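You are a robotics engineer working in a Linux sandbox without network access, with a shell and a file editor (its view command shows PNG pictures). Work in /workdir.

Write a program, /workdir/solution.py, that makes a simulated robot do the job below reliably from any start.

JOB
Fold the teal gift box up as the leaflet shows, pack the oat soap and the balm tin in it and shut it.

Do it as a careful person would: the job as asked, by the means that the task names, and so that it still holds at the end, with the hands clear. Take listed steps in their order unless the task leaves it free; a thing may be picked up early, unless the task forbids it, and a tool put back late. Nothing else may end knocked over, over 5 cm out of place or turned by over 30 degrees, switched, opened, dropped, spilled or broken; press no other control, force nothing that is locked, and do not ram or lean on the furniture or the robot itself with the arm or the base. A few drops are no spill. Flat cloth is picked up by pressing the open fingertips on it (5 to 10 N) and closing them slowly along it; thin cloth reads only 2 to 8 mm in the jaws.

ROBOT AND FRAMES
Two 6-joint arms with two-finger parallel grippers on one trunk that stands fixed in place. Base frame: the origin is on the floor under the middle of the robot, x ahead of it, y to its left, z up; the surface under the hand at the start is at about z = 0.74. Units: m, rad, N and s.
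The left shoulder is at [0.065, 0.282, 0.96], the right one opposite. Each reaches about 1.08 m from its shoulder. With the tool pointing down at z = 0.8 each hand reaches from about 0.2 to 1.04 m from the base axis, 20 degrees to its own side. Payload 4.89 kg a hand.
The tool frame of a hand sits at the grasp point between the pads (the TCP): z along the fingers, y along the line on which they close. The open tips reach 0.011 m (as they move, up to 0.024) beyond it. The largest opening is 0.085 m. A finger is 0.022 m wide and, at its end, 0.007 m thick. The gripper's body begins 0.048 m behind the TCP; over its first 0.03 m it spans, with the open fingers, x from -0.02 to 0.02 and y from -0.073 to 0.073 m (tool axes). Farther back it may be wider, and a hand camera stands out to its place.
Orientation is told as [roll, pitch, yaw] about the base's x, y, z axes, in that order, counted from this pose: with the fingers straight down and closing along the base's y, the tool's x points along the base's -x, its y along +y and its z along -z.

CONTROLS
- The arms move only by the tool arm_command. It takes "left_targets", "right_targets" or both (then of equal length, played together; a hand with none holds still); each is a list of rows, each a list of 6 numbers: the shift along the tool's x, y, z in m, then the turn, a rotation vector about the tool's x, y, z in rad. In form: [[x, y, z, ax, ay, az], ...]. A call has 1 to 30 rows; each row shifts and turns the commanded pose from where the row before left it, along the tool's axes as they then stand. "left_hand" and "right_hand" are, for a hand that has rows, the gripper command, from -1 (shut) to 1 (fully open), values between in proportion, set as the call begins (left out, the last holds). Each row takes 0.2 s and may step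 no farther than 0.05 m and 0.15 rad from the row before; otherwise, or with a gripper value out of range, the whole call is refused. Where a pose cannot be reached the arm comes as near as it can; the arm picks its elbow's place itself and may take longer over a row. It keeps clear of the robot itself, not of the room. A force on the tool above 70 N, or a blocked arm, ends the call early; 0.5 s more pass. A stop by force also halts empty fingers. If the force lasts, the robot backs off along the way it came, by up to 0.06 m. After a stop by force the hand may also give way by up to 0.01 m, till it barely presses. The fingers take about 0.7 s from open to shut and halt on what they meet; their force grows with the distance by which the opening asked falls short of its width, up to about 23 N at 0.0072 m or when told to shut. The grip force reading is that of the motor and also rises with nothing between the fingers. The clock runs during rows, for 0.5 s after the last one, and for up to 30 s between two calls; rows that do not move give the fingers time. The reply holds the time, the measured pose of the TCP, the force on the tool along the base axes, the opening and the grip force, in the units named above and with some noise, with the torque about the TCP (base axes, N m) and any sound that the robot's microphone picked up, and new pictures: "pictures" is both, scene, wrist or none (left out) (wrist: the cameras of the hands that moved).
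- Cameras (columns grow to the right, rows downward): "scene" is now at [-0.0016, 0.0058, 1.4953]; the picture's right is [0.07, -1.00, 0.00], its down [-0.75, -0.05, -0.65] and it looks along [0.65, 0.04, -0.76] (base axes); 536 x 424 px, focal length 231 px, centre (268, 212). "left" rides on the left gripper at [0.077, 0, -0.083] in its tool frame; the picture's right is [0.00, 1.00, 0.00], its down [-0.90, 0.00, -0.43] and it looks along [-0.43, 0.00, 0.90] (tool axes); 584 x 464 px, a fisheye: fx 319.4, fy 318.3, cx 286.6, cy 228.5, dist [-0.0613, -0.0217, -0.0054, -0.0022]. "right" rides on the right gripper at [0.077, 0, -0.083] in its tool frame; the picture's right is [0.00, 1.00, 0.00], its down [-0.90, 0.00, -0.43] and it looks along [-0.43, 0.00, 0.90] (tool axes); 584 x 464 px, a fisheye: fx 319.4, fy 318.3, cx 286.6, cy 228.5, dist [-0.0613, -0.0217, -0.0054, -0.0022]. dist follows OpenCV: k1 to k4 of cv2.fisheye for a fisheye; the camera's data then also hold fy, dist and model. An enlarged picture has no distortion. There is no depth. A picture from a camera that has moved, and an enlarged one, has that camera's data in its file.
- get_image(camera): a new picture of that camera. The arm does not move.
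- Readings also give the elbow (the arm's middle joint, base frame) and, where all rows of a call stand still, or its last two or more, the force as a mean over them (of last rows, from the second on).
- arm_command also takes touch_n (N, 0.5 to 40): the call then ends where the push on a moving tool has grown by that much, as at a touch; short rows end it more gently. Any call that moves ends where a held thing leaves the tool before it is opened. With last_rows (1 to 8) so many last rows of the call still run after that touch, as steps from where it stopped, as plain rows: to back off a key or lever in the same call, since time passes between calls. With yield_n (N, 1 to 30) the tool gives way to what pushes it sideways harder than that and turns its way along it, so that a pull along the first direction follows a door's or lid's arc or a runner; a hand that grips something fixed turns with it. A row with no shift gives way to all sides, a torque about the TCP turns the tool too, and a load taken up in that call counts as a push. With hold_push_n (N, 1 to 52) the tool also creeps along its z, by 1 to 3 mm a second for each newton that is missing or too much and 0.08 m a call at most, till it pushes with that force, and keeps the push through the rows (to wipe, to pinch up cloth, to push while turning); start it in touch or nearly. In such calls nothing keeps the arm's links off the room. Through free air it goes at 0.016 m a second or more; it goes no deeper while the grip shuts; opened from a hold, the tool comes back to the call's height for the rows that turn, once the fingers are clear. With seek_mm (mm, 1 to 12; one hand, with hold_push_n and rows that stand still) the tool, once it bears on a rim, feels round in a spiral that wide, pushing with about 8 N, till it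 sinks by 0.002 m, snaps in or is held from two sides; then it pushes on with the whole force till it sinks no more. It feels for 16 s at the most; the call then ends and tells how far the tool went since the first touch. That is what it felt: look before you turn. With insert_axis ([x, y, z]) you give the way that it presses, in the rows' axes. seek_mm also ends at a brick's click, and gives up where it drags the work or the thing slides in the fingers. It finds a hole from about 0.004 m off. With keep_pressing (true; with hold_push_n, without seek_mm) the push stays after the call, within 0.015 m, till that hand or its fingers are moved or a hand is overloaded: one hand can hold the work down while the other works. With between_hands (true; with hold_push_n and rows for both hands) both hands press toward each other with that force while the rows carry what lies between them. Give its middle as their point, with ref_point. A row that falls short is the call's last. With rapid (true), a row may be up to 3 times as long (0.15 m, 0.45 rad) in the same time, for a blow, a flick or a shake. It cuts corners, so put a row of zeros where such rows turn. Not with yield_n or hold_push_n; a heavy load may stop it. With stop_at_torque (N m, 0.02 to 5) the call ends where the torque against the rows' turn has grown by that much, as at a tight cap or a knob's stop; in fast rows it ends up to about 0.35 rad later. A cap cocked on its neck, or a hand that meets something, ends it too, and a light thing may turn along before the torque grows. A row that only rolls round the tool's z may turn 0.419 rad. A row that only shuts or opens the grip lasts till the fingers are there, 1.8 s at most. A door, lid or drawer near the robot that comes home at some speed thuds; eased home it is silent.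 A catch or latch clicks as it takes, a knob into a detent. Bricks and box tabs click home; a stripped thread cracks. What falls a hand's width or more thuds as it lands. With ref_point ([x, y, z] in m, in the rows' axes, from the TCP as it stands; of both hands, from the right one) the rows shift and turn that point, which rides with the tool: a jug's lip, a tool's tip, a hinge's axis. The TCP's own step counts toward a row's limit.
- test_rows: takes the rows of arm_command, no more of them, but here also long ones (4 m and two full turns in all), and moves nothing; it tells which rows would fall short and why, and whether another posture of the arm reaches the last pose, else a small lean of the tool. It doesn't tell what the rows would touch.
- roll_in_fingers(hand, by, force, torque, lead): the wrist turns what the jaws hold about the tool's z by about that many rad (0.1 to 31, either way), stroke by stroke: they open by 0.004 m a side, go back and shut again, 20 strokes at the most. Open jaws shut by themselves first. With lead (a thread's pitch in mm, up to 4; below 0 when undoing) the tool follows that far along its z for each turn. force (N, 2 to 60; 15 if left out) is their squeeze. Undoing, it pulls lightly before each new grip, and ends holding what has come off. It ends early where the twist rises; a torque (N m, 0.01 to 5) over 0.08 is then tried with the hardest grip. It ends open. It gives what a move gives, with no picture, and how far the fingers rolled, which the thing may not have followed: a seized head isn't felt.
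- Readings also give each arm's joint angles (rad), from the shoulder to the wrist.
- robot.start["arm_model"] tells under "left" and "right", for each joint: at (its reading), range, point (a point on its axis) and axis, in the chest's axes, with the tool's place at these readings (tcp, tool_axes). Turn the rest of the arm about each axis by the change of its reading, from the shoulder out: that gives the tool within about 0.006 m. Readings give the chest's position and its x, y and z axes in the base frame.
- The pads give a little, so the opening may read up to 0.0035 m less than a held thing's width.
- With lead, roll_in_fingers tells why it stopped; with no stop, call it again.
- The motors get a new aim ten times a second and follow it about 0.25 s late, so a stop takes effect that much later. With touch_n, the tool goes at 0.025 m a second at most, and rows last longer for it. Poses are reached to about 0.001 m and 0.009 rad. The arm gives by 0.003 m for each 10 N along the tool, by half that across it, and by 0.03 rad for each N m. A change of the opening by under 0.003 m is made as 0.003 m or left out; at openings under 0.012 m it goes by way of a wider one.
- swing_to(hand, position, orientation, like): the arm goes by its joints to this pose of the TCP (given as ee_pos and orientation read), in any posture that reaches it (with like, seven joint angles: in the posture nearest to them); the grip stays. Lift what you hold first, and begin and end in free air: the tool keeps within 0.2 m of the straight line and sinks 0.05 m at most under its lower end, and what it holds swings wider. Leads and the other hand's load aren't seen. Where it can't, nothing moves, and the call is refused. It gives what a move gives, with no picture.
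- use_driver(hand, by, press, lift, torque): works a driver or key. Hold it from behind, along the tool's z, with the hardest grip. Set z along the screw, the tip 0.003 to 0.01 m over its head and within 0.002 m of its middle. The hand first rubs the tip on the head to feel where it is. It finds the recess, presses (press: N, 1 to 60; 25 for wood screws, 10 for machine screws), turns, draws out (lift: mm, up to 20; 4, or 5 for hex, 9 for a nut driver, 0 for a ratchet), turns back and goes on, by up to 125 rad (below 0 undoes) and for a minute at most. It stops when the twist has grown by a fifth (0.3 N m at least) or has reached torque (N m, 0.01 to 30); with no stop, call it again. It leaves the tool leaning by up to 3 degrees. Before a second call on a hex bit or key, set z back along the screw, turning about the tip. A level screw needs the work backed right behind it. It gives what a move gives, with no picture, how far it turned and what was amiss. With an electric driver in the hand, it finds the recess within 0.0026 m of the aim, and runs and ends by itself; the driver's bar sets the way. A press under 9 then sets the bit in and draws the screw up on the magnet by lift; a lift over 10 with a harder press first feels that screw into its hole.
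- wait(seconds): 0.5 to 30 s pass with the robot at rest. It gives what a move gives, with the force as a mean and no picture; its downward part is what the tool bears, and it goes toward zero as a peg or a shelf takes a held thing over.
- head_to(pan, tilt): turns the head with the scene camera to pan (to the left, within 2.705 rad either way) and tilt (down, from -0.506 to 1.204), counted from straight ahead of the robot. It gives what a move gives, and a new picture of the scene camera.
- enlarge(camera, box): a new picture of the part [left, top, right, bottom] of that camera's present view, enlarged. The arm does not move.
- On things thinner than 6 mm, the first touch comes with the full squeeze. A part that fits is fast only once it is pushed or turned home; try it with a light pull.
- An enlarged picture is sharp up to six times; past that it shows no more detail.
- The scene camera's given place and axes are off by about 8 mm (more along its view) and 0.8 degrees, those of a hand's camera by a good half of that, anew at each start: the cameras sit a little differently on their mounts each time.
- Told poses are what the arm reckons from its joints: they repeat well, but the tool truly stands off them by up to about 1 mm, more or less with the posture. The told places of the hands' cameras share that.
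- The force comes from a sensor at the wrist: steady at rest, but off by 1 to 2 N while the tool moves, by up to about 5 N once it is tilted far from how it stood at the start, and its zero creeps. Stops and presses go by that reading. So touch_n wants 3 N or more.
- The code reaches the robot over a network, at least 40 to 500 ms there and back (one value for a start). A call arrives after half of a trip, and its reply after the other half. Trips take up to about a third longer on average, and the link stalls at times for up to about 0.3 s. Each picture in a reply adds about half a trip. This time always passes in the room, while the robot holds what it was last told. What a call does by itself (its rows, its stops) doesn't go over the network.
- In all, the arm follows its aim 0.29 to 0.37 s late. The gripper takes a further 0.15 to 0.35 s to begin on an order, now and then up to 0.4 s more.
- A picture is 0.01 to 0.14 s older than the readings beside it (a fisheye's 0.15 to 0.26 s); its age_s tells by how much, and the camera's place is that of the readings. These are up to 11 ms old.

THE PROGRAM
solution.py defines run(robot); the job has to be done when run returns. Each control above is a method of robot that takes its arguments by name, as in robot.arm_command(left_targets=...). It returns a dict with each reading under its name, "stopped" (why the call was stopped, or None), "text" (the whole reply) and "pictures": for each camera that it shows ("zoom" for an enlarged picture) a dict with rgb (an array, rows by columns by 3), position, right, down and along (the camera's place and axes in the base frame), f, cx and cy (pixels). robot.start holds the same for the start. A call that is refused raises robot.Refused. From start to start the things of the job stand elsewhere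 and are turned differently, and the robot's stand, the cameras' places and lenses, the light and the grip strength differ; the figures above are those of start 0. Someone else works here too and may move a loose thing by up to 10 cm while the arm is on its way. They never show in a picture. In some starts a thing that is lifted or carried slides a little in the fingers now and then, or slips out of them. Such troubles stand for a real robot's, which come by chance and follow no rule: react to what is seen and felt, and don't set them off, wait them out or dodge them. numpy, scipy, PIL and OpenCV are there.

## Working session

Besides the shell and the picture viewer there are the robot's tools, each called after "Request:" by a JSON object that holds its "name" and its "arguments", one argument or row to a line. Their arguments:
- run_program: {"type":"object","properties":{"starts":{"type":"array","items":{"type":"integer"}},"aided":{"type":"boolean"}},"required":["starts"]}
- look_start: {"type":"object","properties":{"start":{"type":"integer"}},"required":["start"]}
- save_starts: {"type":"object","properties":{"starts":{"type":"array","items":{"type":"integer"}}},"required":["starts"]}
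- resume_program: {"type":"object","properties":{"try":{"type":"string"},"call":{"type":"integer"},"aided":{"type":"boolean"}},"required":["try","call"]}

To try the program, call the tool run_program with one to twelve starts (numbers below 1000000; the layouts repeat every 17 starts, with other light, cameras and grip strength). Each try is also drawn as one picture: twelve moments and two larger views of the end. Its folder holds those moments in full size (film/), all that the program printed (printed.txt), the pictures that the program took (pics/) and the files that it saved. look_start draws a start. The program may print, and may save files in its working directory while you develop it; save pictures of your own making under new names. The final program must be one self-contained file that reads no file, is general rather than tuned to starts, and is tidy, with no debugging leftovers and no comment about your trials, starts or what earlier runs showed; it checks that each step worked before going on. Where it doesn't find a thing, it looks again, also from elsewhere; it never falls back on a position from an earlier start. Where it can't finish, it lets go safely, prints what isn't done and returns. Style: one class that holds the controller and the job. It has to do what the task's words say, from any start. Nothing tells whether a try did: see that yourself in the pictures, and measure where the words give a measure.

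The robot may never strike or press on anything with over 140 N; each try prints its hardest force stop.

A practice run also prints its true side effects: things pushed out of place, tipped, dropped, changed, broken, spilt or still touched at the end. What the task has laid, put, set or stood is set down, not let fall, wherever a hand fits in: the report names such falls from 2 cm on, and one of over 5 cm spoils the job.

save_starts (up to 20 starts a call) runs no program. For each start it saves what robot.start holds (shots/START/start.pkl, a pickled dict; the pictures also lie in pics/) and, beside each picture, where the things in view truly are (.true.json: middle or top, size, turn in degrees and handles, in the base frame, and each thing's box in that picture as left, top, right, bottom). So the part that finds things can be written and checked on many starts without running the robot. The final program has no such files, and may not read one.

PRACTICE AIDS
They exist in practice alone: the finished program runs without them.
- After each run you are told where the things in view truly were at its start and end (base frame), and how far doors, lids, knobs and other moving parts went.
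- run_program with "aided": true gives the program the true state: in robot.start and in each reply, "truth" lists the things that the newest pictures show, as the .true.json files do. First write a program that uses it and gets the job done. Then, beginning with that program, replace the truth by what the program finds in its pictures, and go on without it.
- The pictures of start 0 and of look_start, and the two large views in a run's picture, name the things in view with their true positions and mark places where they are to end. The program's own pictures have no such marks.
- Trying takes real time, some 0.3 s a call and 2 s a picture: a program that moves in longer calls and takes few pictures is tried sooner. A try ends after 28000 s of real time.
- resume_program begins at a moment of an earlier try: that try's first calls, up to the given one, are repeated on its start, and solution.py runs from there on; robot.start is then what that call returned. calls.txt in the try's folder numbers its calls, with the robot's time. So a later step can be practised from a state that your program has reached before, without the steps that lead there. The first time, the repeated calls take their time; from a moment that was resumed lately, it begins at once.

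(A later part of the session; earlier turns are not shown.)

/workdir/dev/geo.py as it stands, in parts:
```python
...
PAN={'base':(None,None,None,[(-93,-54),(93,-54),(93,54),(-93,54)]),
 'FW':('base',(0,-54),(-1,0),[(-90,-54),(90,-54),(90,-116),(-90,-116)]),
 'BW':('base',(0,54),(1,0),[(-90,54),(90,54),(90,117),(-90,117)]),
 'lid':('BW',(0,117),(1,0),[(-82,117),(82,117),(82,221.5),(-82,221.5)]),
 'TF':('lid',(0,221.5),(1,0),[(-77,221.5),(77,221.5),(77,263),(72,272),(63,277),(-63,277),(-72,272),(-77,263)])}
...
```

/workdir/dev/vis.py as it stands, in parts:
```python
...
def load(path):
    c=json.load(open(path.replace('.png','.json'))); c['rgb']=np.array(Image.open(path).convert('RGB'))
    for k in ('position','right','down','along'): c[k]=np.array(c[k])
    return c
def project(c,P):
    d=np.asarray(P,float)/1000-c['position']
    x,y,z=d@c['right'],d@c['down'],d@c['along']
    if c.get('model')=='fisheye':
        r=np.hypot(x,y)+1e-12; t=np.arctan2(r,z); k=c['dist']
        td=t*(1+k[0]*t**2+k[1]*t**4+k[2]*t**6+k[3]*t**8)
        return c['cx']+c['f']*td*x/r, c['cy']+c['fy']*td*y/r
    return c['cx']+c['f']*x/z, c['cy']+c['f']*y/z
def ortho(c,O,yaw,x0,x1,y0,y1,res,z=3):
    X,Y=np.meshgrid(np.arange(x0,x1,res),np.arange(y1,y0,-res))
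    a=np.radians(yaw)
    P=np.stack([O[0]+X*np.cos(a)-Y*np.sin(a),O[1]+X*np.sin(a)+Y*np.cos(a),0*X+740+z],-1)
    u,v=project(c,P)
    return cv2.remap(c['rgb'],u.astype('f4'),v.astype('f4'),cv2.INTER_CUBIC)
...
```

View /workdir/pics/leaf.png

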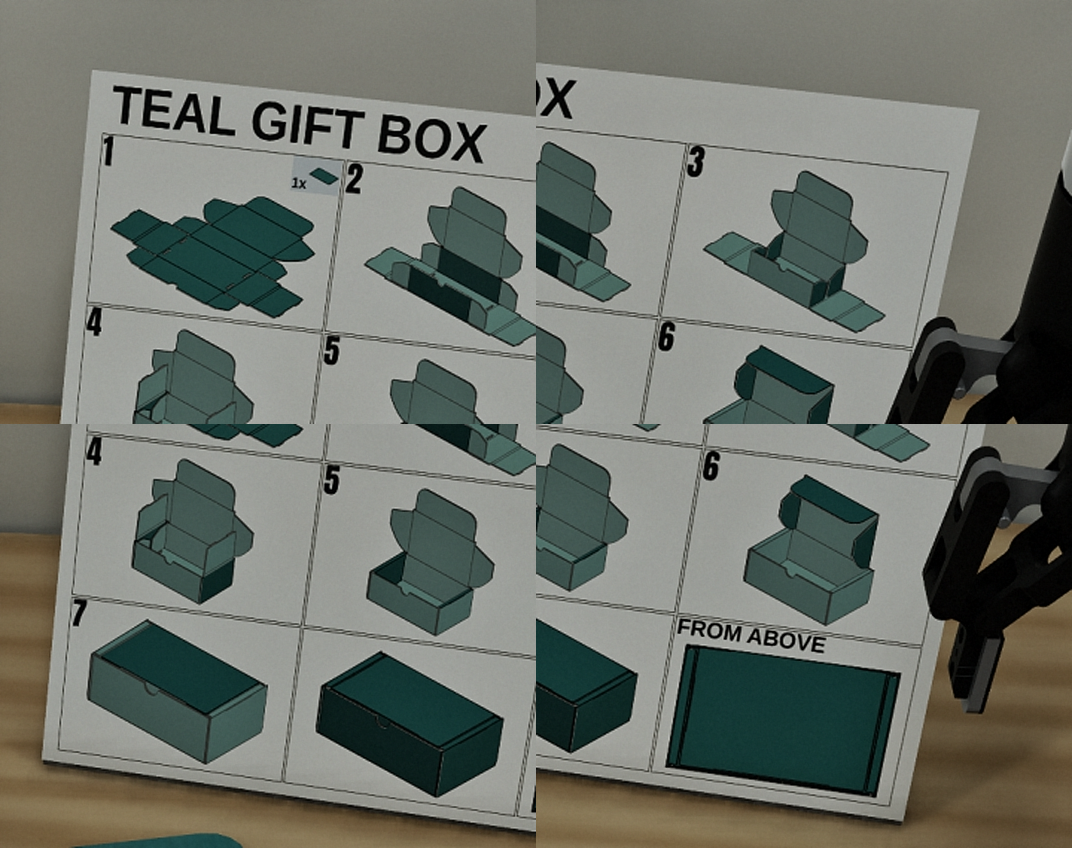

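```bash
cd /workdir; ls runs; ls runs/026_start13 runs/026_start13/pics | head -60; cat runs/026_start13/printed.txt | cut -c1-260; cat dev/sh.py dev/vis.py; python3 -c "
import json
t=json.load(open('shots/13/pics/000_scene.true.json'))
print(json.dumps(t)[:3500])"
```

```text
002_start0
003_start13
004_start13
005_start13
006_start13
007_start13
008_start13
009_start13
010_start13
011_start13
012_start13
013_start13
014_start13
015_start13
016_start13
017_start13
018_start13
019_start13
020_start13
021_start13
022_start13
023_start13
024_start13
025_start13
026_start13
runs/026_start13:
calls.txt
film
film.png
pics
printed.txt
solution.py

runs/026_start13/pics:
097_zoom.json
097_zoom.png
098_scene.json
098_scene.png
101_zoom.json
101_zoom.png
105_zoom.json
105_zoom.png
107_zoom.json
107_zoom.png
110_zoom.json
110_zoom.png
112_zoom.json
112_zoom.png
114_zoom.json
114_zoom.png
116_zoom.json
116_zoom.png
118_zoom.json
118_zoom.png
120_zoom.json
120_zoom.png
123_zoom.json
123_zoom.png
125_zoom.json
125_zoom.png
128_zoom.json
128_zoom.png
[4] lift: R(151,-65,60) F(-2,0,-0) w0   BW=75 FW=80 LFE=-6 lid=3 RBE=89 RFE=91 ROW=6 |(-0,1,1) y-91 t0
[7] rel: R(177,-89,101) F(-2,-0,1) w0   BW=75 FW=80 LFE=-6 lid=3 RBE=89 RFE=91 |(-0,1,1) y-91 t0
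[9] A: R(174,-3,108) F(-0,1,2) w0   BW=75 FW=80 LFE=-6 lid=3 RBE=89 RFE=91 RIW=32 ROW=35 RWT=18 |(-2,1,1) y-91 t0
[11] B0: R(132,-4,100) F(-0,2,3) w50   BW=75 FW=80 LFE=-6 lid=3 RBE=89 RFE=91 RIW=24 ROW=73 RWT=13 |(-2,1,1) y-91 t0
[13] B1: R(107,-4,93) F(-1,1,2) w50   BW=75 FW=80 LFE=-6 lid=3 RBE=89 RFE=91 RIW=23 ROW=89 RWT=12 |(-2,1,1) y-91 t0
[15] B2: R(85,-3,82) F(1,1,4) w50   BW=75 FW=79 LFE=-6 lid=3 RBE=101 RFE=107 RIW=34 ROW=93 RWT=42 |(-2,1,1) y-91 t0
[17] B3: R(75,-3,69) F(-0,1,4) w50   BW=75 FW=79 LFE=-6 lid=3 RBE=104 RFE=105 RIW=45 ROW=93 RWT=64 |(-2,1,1) y-91 t0
[19] B4: R(71,-3,55) F(-2,1,2) w50   BW=75 FW=79 LFE=-6 lid=3 RBE=100 RFE=101 RIW=74 ROW=92 RWT=56 |(-2,1,1) y-91 t0
[21] w36: R(77,-4,53) F(-4,-0,1) w37   BW=74 FW=79 LFE=-6 lid=3 RBE=89 RFE=89 RIW=92 ROW=88 RWT=53 |(-2,1,1) y-91 t0
[23] w22: R(83,-4,54) F(-8,-0,0) w26   BW=75 FW=79 LFE=-6 lid=3 RBE=89 RFE=89 RIW=108 ROW=89 RWT=47 |(-0,1,1) y-91 t0
[25] w0: R(88,-4,55) F(-13,0,0) w19   BW=75 FW=79 LFE=-6 lid=3 RBE=89 RFE=89 RIW=117 ROW=90 RWT=46 |(2,1,1) y-91 t0
[28] up: R(91,-4,134) F(-1,0,0) w40   BW=76 FW=79 LFE=-6 lid=3 RBE=86 RFE=89 RIW=65 ROW=52 RWT=31 |(2,1,1) y-91 t0
import sys,glob
from vis import *
# usage: sh.py run cols scale patterns...
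run=sorted(glob.glob('/workdir/runs/*'))[-1] if sys.argv[1]=='last' else glob.glob(f'/workdir/runs/{sys.argv[1]}*')[0]
ps=[]
for p in sys.argv[4:]: ps+=sorted(glob.glob(f'{run}/pics/{p}.png'))
sheet(ps,'/workdir/pics/s.png',int(sys.argv[2]),float(sys.argv[3]))
print(run,len(ps))
import numpy as np, cv2, json
from PIL import Image
def load(path):
    c=json.load(open(path.replace('.png','.json'))); c['rgb']=np.array(Image.open(path).convert('RGB'))
    for k in ('position','right','down','along'): c[k]=np.array(c[k])
    return c
def project(c,P):
    d=np.asarray(P,float)/1000-c['position']
    x,y,z=d@c['right'],d@c['down'],d@c['along']
    if c.get('model')=='fisheye':
        r=np.hypot(x,y)+1e-12; t=np.arctan2(r,z); k=c['dist']
        td=t*(1+k[0]*t**2+k[1]*t**4+k[2]*t**6+k[3]*t**8)
        return c['cx']+c['f']*td*x/r, c['cy']+c['fy']*td*y/r
    return c['cx']+c['f']*x/z, c['cy']+c['f']*y/z
def ortho(c,O,yaw,x0,x1,y0,y1,res,z=3):
    X,Y=np.meshgrid(np.arange(x0,x1,res),np.arange(y1,y0,-res))
    a=np.radians(yaw)
    P=np.stack([O[0]+X*np.cos(a)-Y*np.sin(a),O[1]+X*np.sin(a)+Y*np.cos(a),0*X+740+z],-1)
    u,v=project(c,P)
    return cv2.remap(c['rgb'],u.astype('f4'),v.astype('f4'),cv2.INTER_CUBIC)
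def sheet(paths,out,cols=3,scale=1):
    ims=[Image.open(p).convert('RGB') for p in paths]
    ims=[i.resize((int(i.width*scale),int(i.height*scale)),Image.LANCZOS) for i in ims]
    w=max(i.width for i in ims);h=max(i.height for i in ims)
    from PIL import ImageDraw
    W=Image.new('RGB',(w*min(cols,len(ims)),h*((len(ims)+cols-1)//cols)))
    for k,im in enumerate(ims):
        ImageDraw.Draw(im).text((3,3),paths[k].split('/')[-1],fill=(255,0,0))
        W.paste(im,((k%cols)*w,(k//cols)*h))
    W.save(out)
{"time_s": 0.0, "things": [{"name": "teal gift box", "centre": [0.625, -0.059, 0.741], "size": [0.186, 0.108, 0.003], "yaw": -86.0, "tilt": 0, "foot_top_z": [0.74, 0.743], "box": [225, 256, 273, 285]}, {"name": "oat soap", "centre": [0.769, 0.23, 0.749], "size": [0.074, 0.046, 0.019], "yaw": -104.0, "tilt": 0, "foot_top_z": [0.74, 0.759], "box": [170, 248, 190, 259]}, {"name": "teal gift box inside", "top": [0.629, -0.059, 0.743], "size": [0.142, 0.081], "yaw": -86.0}, {"name": "balm tin", "centre": [0.658, -0.347, 0.749], "size": [0.048, 0.048, 0.019], "yaw": -82.0, "tilt": 0, "foot_top_z": [0.74, 0.759], "box": [305, 248, 316, 259]}, {"name": "teal gift box left inner wall", "centre": [0.61, 0.134, 0.741], "handles": [[0.608, 0.157, 0.741]], "moves": "turns", "axis": [1.0, 0.08, 0.0], "pivot": [0.612, 0.103, 0.741], "now": 0.0, "shut_open": [90.0, 0.0], "box": [193, 269, 210, 292]}, {"name": "teal gift box right inner wall", "centre": [0.64, -0.253, 0.741], "handles": [[0.641, -0.276, 0.741]], "moves": "turns", "axis": [-1.0, -0.08, 0.0], "pivot": [0.637, -0.222, 0.741], "now": 0.0, "shut_open": [90.0, 0.0], "box": [281, 251, 302, 271]}, {"name": "teal gift box left wall top", "centre": [0.612, 0.1, 0.741], "moves": "turns", "axis": [1.0, 0.08, 0.0], "pivot": [0.613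, 0.097, 0.741], "now": 0.0, "shut_open": [90.0, 0.0], "box": [208, 268, 212, 289]}, {"name": "teal gift box right wall top", "centre": [0.637, -0.219, 0.741], "moves": "turns", "axis": [-1.0, -0.08, 0.0], "pivot": [0.637, -0.215, 0.741], "now": 0.0, "shut_open": [90.0, 0.0]}, {"name": "teal gift box left outer wall", "centre": [0.615, 0.065, 0.741], "moves": "turns", "axis": [1.0, 0.08, 0.0], "pivot": [0.618, 0.034, 0.741], "now": -0.0, "shut_open": [90.0, 0.0], "box": [210, 265, 228, 289]}, {"name": "teal gift box left back ear", "centre": [0.7, 0.061, 0.741], "handles": [[0.695, 0.078, 0.741]], "moves": "turns", "axis": [1.0, 0.08, 0.0], "pivot": [0.704, 0.037, 0.741], "now": 0.0, "shut_open": [90.0, 0.0], "box": [213, 254, 225, 266]}, {"name": "teal gift box right outer wall", "centre": [0.634, -0.184, 0.741], "moves": "turns", "axis": [-1.0, -0.08, 0.0], "pivot": [0.632, -0.152, 0.741], "now": -0.0, "shut_open": [90.0, 0.0], "box": [266, 253, 287, 275]}, {"name": "teal gift box right front ear", "centre": [0.55, -0.179, 0.741], "handles": [[0.555, -0.197, 0.741]], "moves": "turns", "axis": [-1.0, -0.08, 0.0], "pivot": [0.546, -0.156, 0.741], "now": -0.0, "shut_open": [90.0, 0.0], "box": [273, 273, 287, 287]}, {"name": "teal gift box left front ear", "centre": [0.532, 0.048, 0.741], "handles": [[0.535, 0.066, 0.741]], "moves": "turns", "axis": [1.0, 0.08, 0.0], "pivot": [0.532, 0.024, 0.741], "now": -0.0, "shut_open": [90.0, 0.0], "box": [216, 286, 231, 300]}, {"name": "teal gift box right back ear", "centre": [0.717, -0.166, 0.741], "handles": [[0.715, -0.185, 0.741]], "moves": "turns", "axis": [-1.0, -0.08, 0.0], "pivot": [0.718, -0.142, 0.741], "now": 0.0, "shut_open": [90.0, 0.0], "box": [262, 246, 275, 256]}, {"name": "teal gift box left lid wing", "centre": [0.786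, 0.059, 0.741], "handles": [[0.795, 0.082, 0.741]], "moves": "turns", "axis": [1.0, 0.08, 0.0], "pivot": [0.786, 0.035, 0.741], "now": 0.0, "shut_open": [90.0, 0.0], "box": [212, 239, 225, 254]}, {"name": "teal gift box right lid wing", "centre": [0.802, -0.151, 0.741], "handles": [[0.814, -0.173, 0.741]], "moves": "turns", "axis": [-1.0, -0.08, 0.0], "pivot": [0.798, -0.128, 0.741], "now": 0.0, "shut_op
```

```bash
cd /workdir/dev; python3 sh.py 026 4 0.6 '1*_zoom'
```

```text
/workdir/runs/026_start13 12
```

View /workdir/pics/s.png

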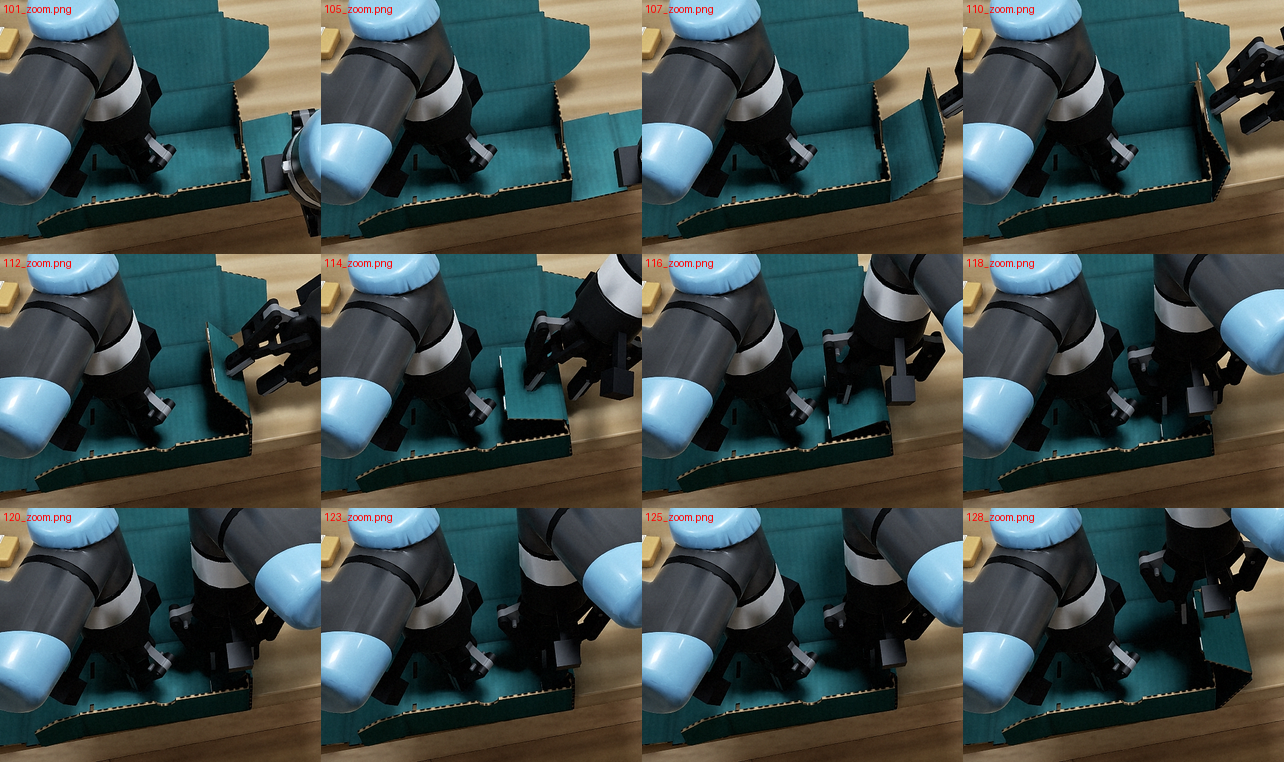

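```bash
cd /workdir; ls runs/003_start13/pics | tr '\n' ' '; cat runs/003_start13/calls.txt | cut -c1-150 | head -40; tail -5 runs/024_start13/calls.txt | cut -c1-200; python3 -c "
import json
t=json.load(open('shots/13/pics/000_scene.true.json'))
for x in t['things'][16:]: print(x)"
```

```text
000_left.json 000_left.png 000_right.json 000_right.png 000_scene.json 000_scene.png 003_right.json 003_right.png 006_right.json 006_right.png 009_right.json 009_right.png 011_right.json 011_right.png 014_left.json 014_left.png 014_scene.json 014_scene.png 015_zoom.json 015_zoom.png 017_zoom.json 017_zoom.png 1 2.0 s arm_command
2 4.6 s arm_command
3 5.9 s arm_command
4 7.8 s arm_command
5 9.1 s arm_command
6 11.3 s arm_command
7 12.6 s arm_command
8 14.6 s arm_command
9 15.9 s arm_command
10 20.1 s arm_command
11 23.2 s arm_command
12 23.8 s enlarge
13 26.6 s arm_command
14 26.9 s enlarge
95 216.1 s arm_command
96 216.4 s enlarge
97 218.8 s arm_command
98 220.1 s arm_command
99 220.4 s enlarge
```

```bash
cd /workdir/dev; python3 sh.py 003 3 0.7 '00[369]_right' '011_right' '014_left' '015_zoom'; python3 -c "
import json
for n in ['003_right','006_right','009_right','011_right','014_left']:
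    c=json.load(open(f'/workdir/runs/003_start13/pics/{n}.json')); print(n,c['position'],c['along'])"
```

```text
/workdir/runs/003_start13 6
003_right [0.6234, -0.058, 1.0701] [0.0051, -0.0004, -1.0]
006_right [0.6324, -0.1771, 0.9701] [0.0021, -0.0009, -1.0]
009_right [0.6158, 0.0613, 0.9704] [0.0022, -0.0008, -1.0]
011_right [0.7246, -0.0163, 0.9693] [0.0058, 0.0023, -1.0]
014_left [0.2862, 0.0503, 1.1639] [0.9102, -0.002, -0.4143]
```

View /workdir/pics/s.png

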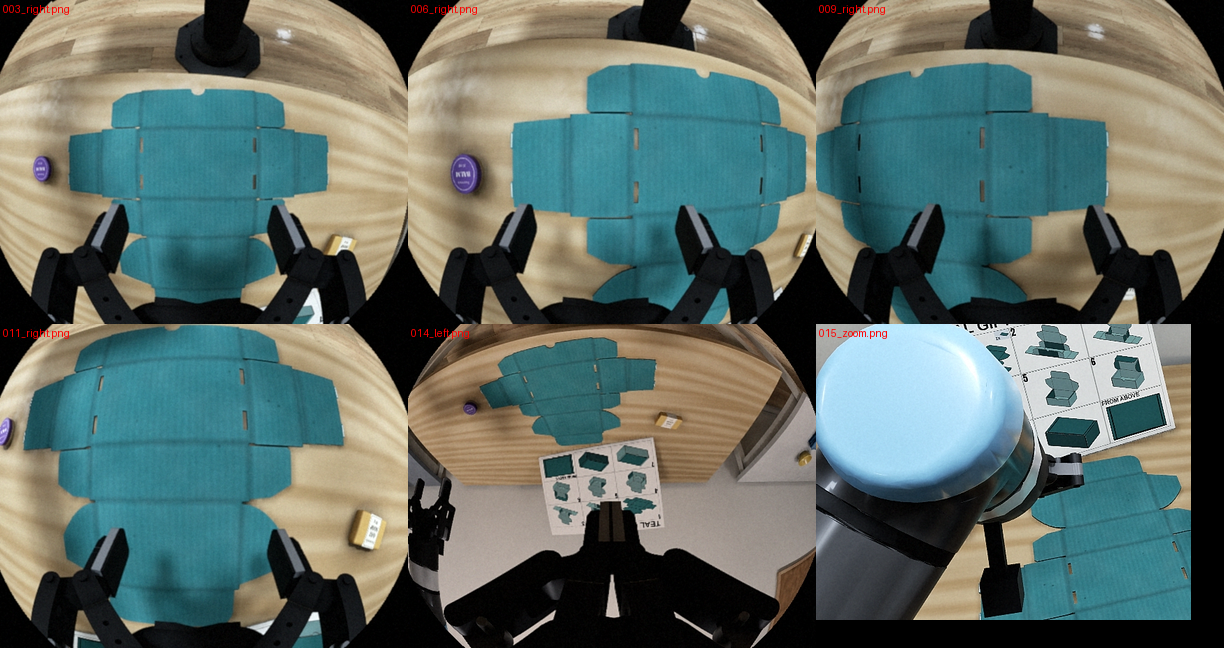

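```bash
cd /workdir/dev; cat > m1.py <<'EOF'
from vis import *
import geo
O=(625,-59); yaw=-85.6
ims=[]
for n,(x0,x1,y0,y1) in (('006_right',(60,245,-125,125)),('011_right',(0,185,40,290))):
    c=load(f'/workdir/runs/003_start13/pics/{n}.png'); res=.25
    im=np.ascontiguousarray(ortho(c,O,yaw,x0,x1,y0,y1,res))
    T=lambda p:(int((p[0]-x0)/res),int((y1-p[1])/res))
    for x in range(x0,x1,20): cv2.line(im,T((x,y0)),T((x,y0+4)),(255,0,0)); cv2.putText(im,str(x),T((x,y0+5)),0,.4,(255,0,0))
    for y in range(y0//20*20,y1,20): cv2.line(im,T((x0,y)),T((x0+4,y)),(255,0,0)); cv2.putText(im,str(y),T((x0+5,y)),0,.4,(255,0,0))
    for k,v in geo.PAN.items(): cv2.polylines(im,[np.array([T(p) for p in v[3]])],True,(255,60,0),1)
    ims.append(im)
Image.fromarray(np.hstack(ims)).save('/workdir/pics/m.png')
EOF
python3 m1.py
```

```text
(no output)
```

View /workdir/pics/m.png

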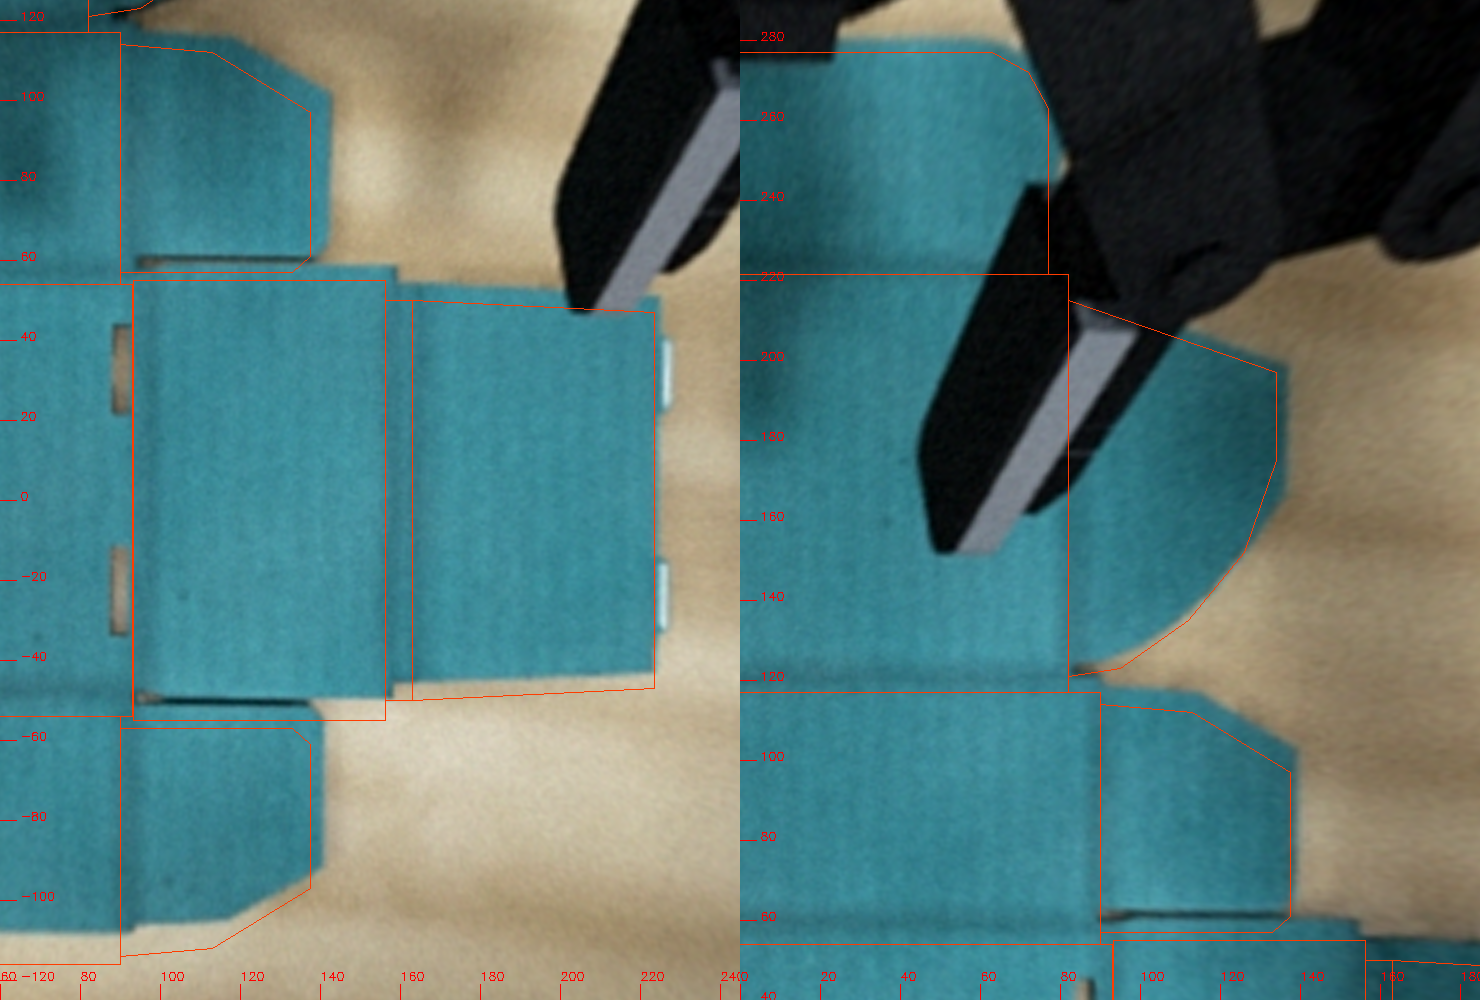

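```bash
cd /workdir/dev; cat > m2.py <<'EOF'
from vis import *
from scipy.optimize import least_squares
from scipy.spatial.transform import Rotation as Rot
from scipy.ndimage import map_coordinates
O=np.array([625,-59.]); 
import json
t={x['name']:x for x in json.load(open('/workdir/shots/13/pics/000_scene.true.json'))['things']}
v=np.array(t['teal gift box right inner wall']['pivot'])-t['teal gift box left inner wall']['pivot']; yaw0=np.degrees(np.arctan2(v[1],v[0])); print(yaw0)
cams=[load(f'/workdir/runs/003_start13/pics/{n}_right.png') for n in('003','006','009','011')]
# half outline as separate line segments (x0,y0,x1,y1), outward normal on the right
S=[(14,-113.5,86,-113.5),(93,-112,111,-111),(116,-109.5,135,-98),(137.5,-94,137.5,-63),(141,-54,154,-54),(159,-50,220,-47),(223,-44,223,-40),(223,-15,223,15),(223,40,223,44),(220,47,159,50),(154,54,141,54),(137.5,63,137.5,94),(135,98,116,109.5),(111,111,99,112),
(97,124,110,133),(114,138,124,151),(127,156,132,170),(134,177,134,194),(130,198,86,214),(78,226,77,258),(75,267,68,274),(60,277,0,277)]
S=np.array(S,float); n=len(S)
def cam2(c,m):
    R=np.array([c['right'],c['down'],c['along']]).T; c=dict(c); c['position']=c['position']+R@m[:3]/1000
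    R=R@Rot.from_rotvec(m[3:6]/300).as_matrix(); c['right'],c['down'],c['along']=R.T; return c
def pts(x,si,t,sg,off=0):
    a,b=S[si,:2],S[si,2:]; d=b-a; nn=np.c_[d[:,1],-d[:,0]]/np.linalg.norm(d,axis=1)[:,None]
    o=x[9:].reshape(n,2)[si]; p=a+d*t[:,None]+nn*(o[:,0]*(1-t)+o[:,1]*t+off)[:,None]; p[:,0]*=sg
    A=np.radians(yaw0+x[8]/4); return np.c_[O[0]+x[6]+p[:,0]*np.cos(A)-p[:,1]*np.sin(A),O[1]+x[7]+p[:,0]*np.sin(A)+p[:,1]*np.cos(A),0*t+743]
si=np.concatenate([[i]*max(3,int(np.hypot(*(s[2:]-s[:2]))/1.5)) for i,s in enumerate(S)]); t=np.concatenate([np.linspace(0,1,(si==i).sum()) for i in range(n)])
si=np.r_[si,si]; t=np.r_[t,t]; sg=np.repeat([1,-1],len(t)//2)
x=np.zeros(9+2*n)
for it,rng in enumerate((9,6,4,3.5,3.5,3.5)):
    obs=[]
    for c in cams:
        im=c['rgb'].astype(float); ch=im[...,0]; tl=(im[...,2]-im[...,0])/(im.sum(-1)+30); cc=cam2(c,x)
        offs=np.arange(-rng,rng+.01,.25); uv=np.array([project(cc,pts(x,si,t,sg,o)) for o in offs])
        pr=map_coordinates(ch,[uv[:,1],uv[:,0]],order=1); tt=map_coordinates(tl,[uv[:,1],uv[:,0]],order=1)
        ok=(tt[0]>.12)&(tt[-1]<-.05)&(pr[-1]-pr[0]>50)
        k=np.argmax(pr>(pr[:2].mean(0)+pr[-2:].mean(0))/2,0); j=np.arange(len(t))
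        u=uv[k,:,j]; nn=uv[-1].T-uv[0].T; tg=np.array(project(cc,pts(x,si,t+.01,sg))).T-np.array(project(cc,pts(x,si,t,sg))).T; nn=np.c_[tg[:,1],-tg[:,0]]; nn/=np.linalg.norm(nn,axis=1)[:,None]
        obs.append((ok,u,nn))
    def res(x):
        P=pts(x,si,t,sg); r=[((np.array(project(cam2(c,x),P)).T-u)*nn).sum(1)[ok] for c,(ok,u,nn) in zip(cams,obs)]
        return np.concatenate(r+[x[:6]/10,x[6:9]*(.5,3,.5),x[9:]*(2 if it<2 else .05)])
    r=least_squares(res,x,loss='soft_l1',f_scale=.4); x=r.x; print(it,np.median(np.abs(r.fun)).round(2),len(r.fun),x[:9].round(1))
for s,o in zip(S,x[9:].reshape(n,2)):
    d=s[2:]-s[:2]; nn=np.array([d[1],-d[0]])/np.linalg.norm(d); print((s[:2]+nn*o[0]).round(1),(s[2:]+nn*o[1]).round(1))
ims=[]
for c,(x0,x1,y0,y1) in ((cams[1],(60,245,-125,125)),(cams[3],(-160,0,40,290))):
    res_=.25; im=np.ascontiguousarray(ortho(cam2(c,x),O+x[6:8],yaw0+x[8]/4,x0,x1,y0,y1,res_))
    T=lambda p:(int((p[0]-x0)/res_),int((y1-p[1])/res_))
    for xx in range(x0,x1,10):
        for yy in range(y0//10*10,y1,10): cv2.circle(im,T((xx,yy)),1,(255,0,0))
    for xx in range(x0,x1,20): cv2.putText(im,str(xx),T((xx,y0+2)),0,.4,(255,0,0))
    for yy in range(y0//20*20,y1,20): cv2.putText(im,str(yy),T((x0+1,yy)),0,.4,(255,0,0))
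    ims.append(im)
Image.fromarray(np.hstack(ims)).save('/workdir/pics/m.png')
EOF
python3 m2.py
```

```text
-85.60129464500446
0 0.17 1850 [ 0.8 -2.5 -5.7  1.6  2.2 -1.9  0.2 -0.  -0.4]
1 0.15 2263 [ 0.7 -2.2 -6.5  1.9  2.4 -2.   0.3 -0.  -0.6]
2 0.13 2265 [ 0.7 -2.4 -6.7  1.9  2.4 -2.   0.2 -0.  -0.6]
3 0.15 2234 [ 0.7 -2.5 -6.8  1.9  2.3 -2.   0.2 -0.  -0.6]
4 0.15 2228 [ 0.7 -2.6 -6.8  1.8  2.3 -2.   0.2 -0.  -0.6]
5 0.15 2225 [ 0.7 -2.6 -6.8  1.8  2.3 -2.   0.2 -0.  -0.6]
[  14.  -116.2] [  86.  -116.3]
[  93.1 -113.9] [ 111.1 -112.9]
[ 117.2 -111.4] [ 136.4 -100.3]
[139.9 -94. ] [140. -63.]
[141.  -54.7] [154.  -54.7]
[159.  -50.7] [220.  -47.7]
[224.5 -44. ] [224.5 -40. ]
[224.6 -15. ] [224.6  15. ]
[225.2  40. ] [224.7  44. ]
[220.2  50.1] [159.1  52.8]
[154.  57.] [141.  57.]
[140.1  63. ] [140.3  94. ]
[137.6 102.2] [118.3 113.3]
[111.4 115.3] [ 99.3 115.9]
[ 97.  124.1] [110.4 132.4]
[115.1 137.1] [125.9 149.5]
[130.5 154.7] [137.5 168. ]
[136.4 177. ] [136.6 194. ]
[130.8 200.2] [ 86.7 216. ]
[ 77.9 226. ] [ 78.6 258. ]
[ 75.9 267.9] [ 71.1 277.1]
[ 60.  281.1] [  0.  280.6]
```

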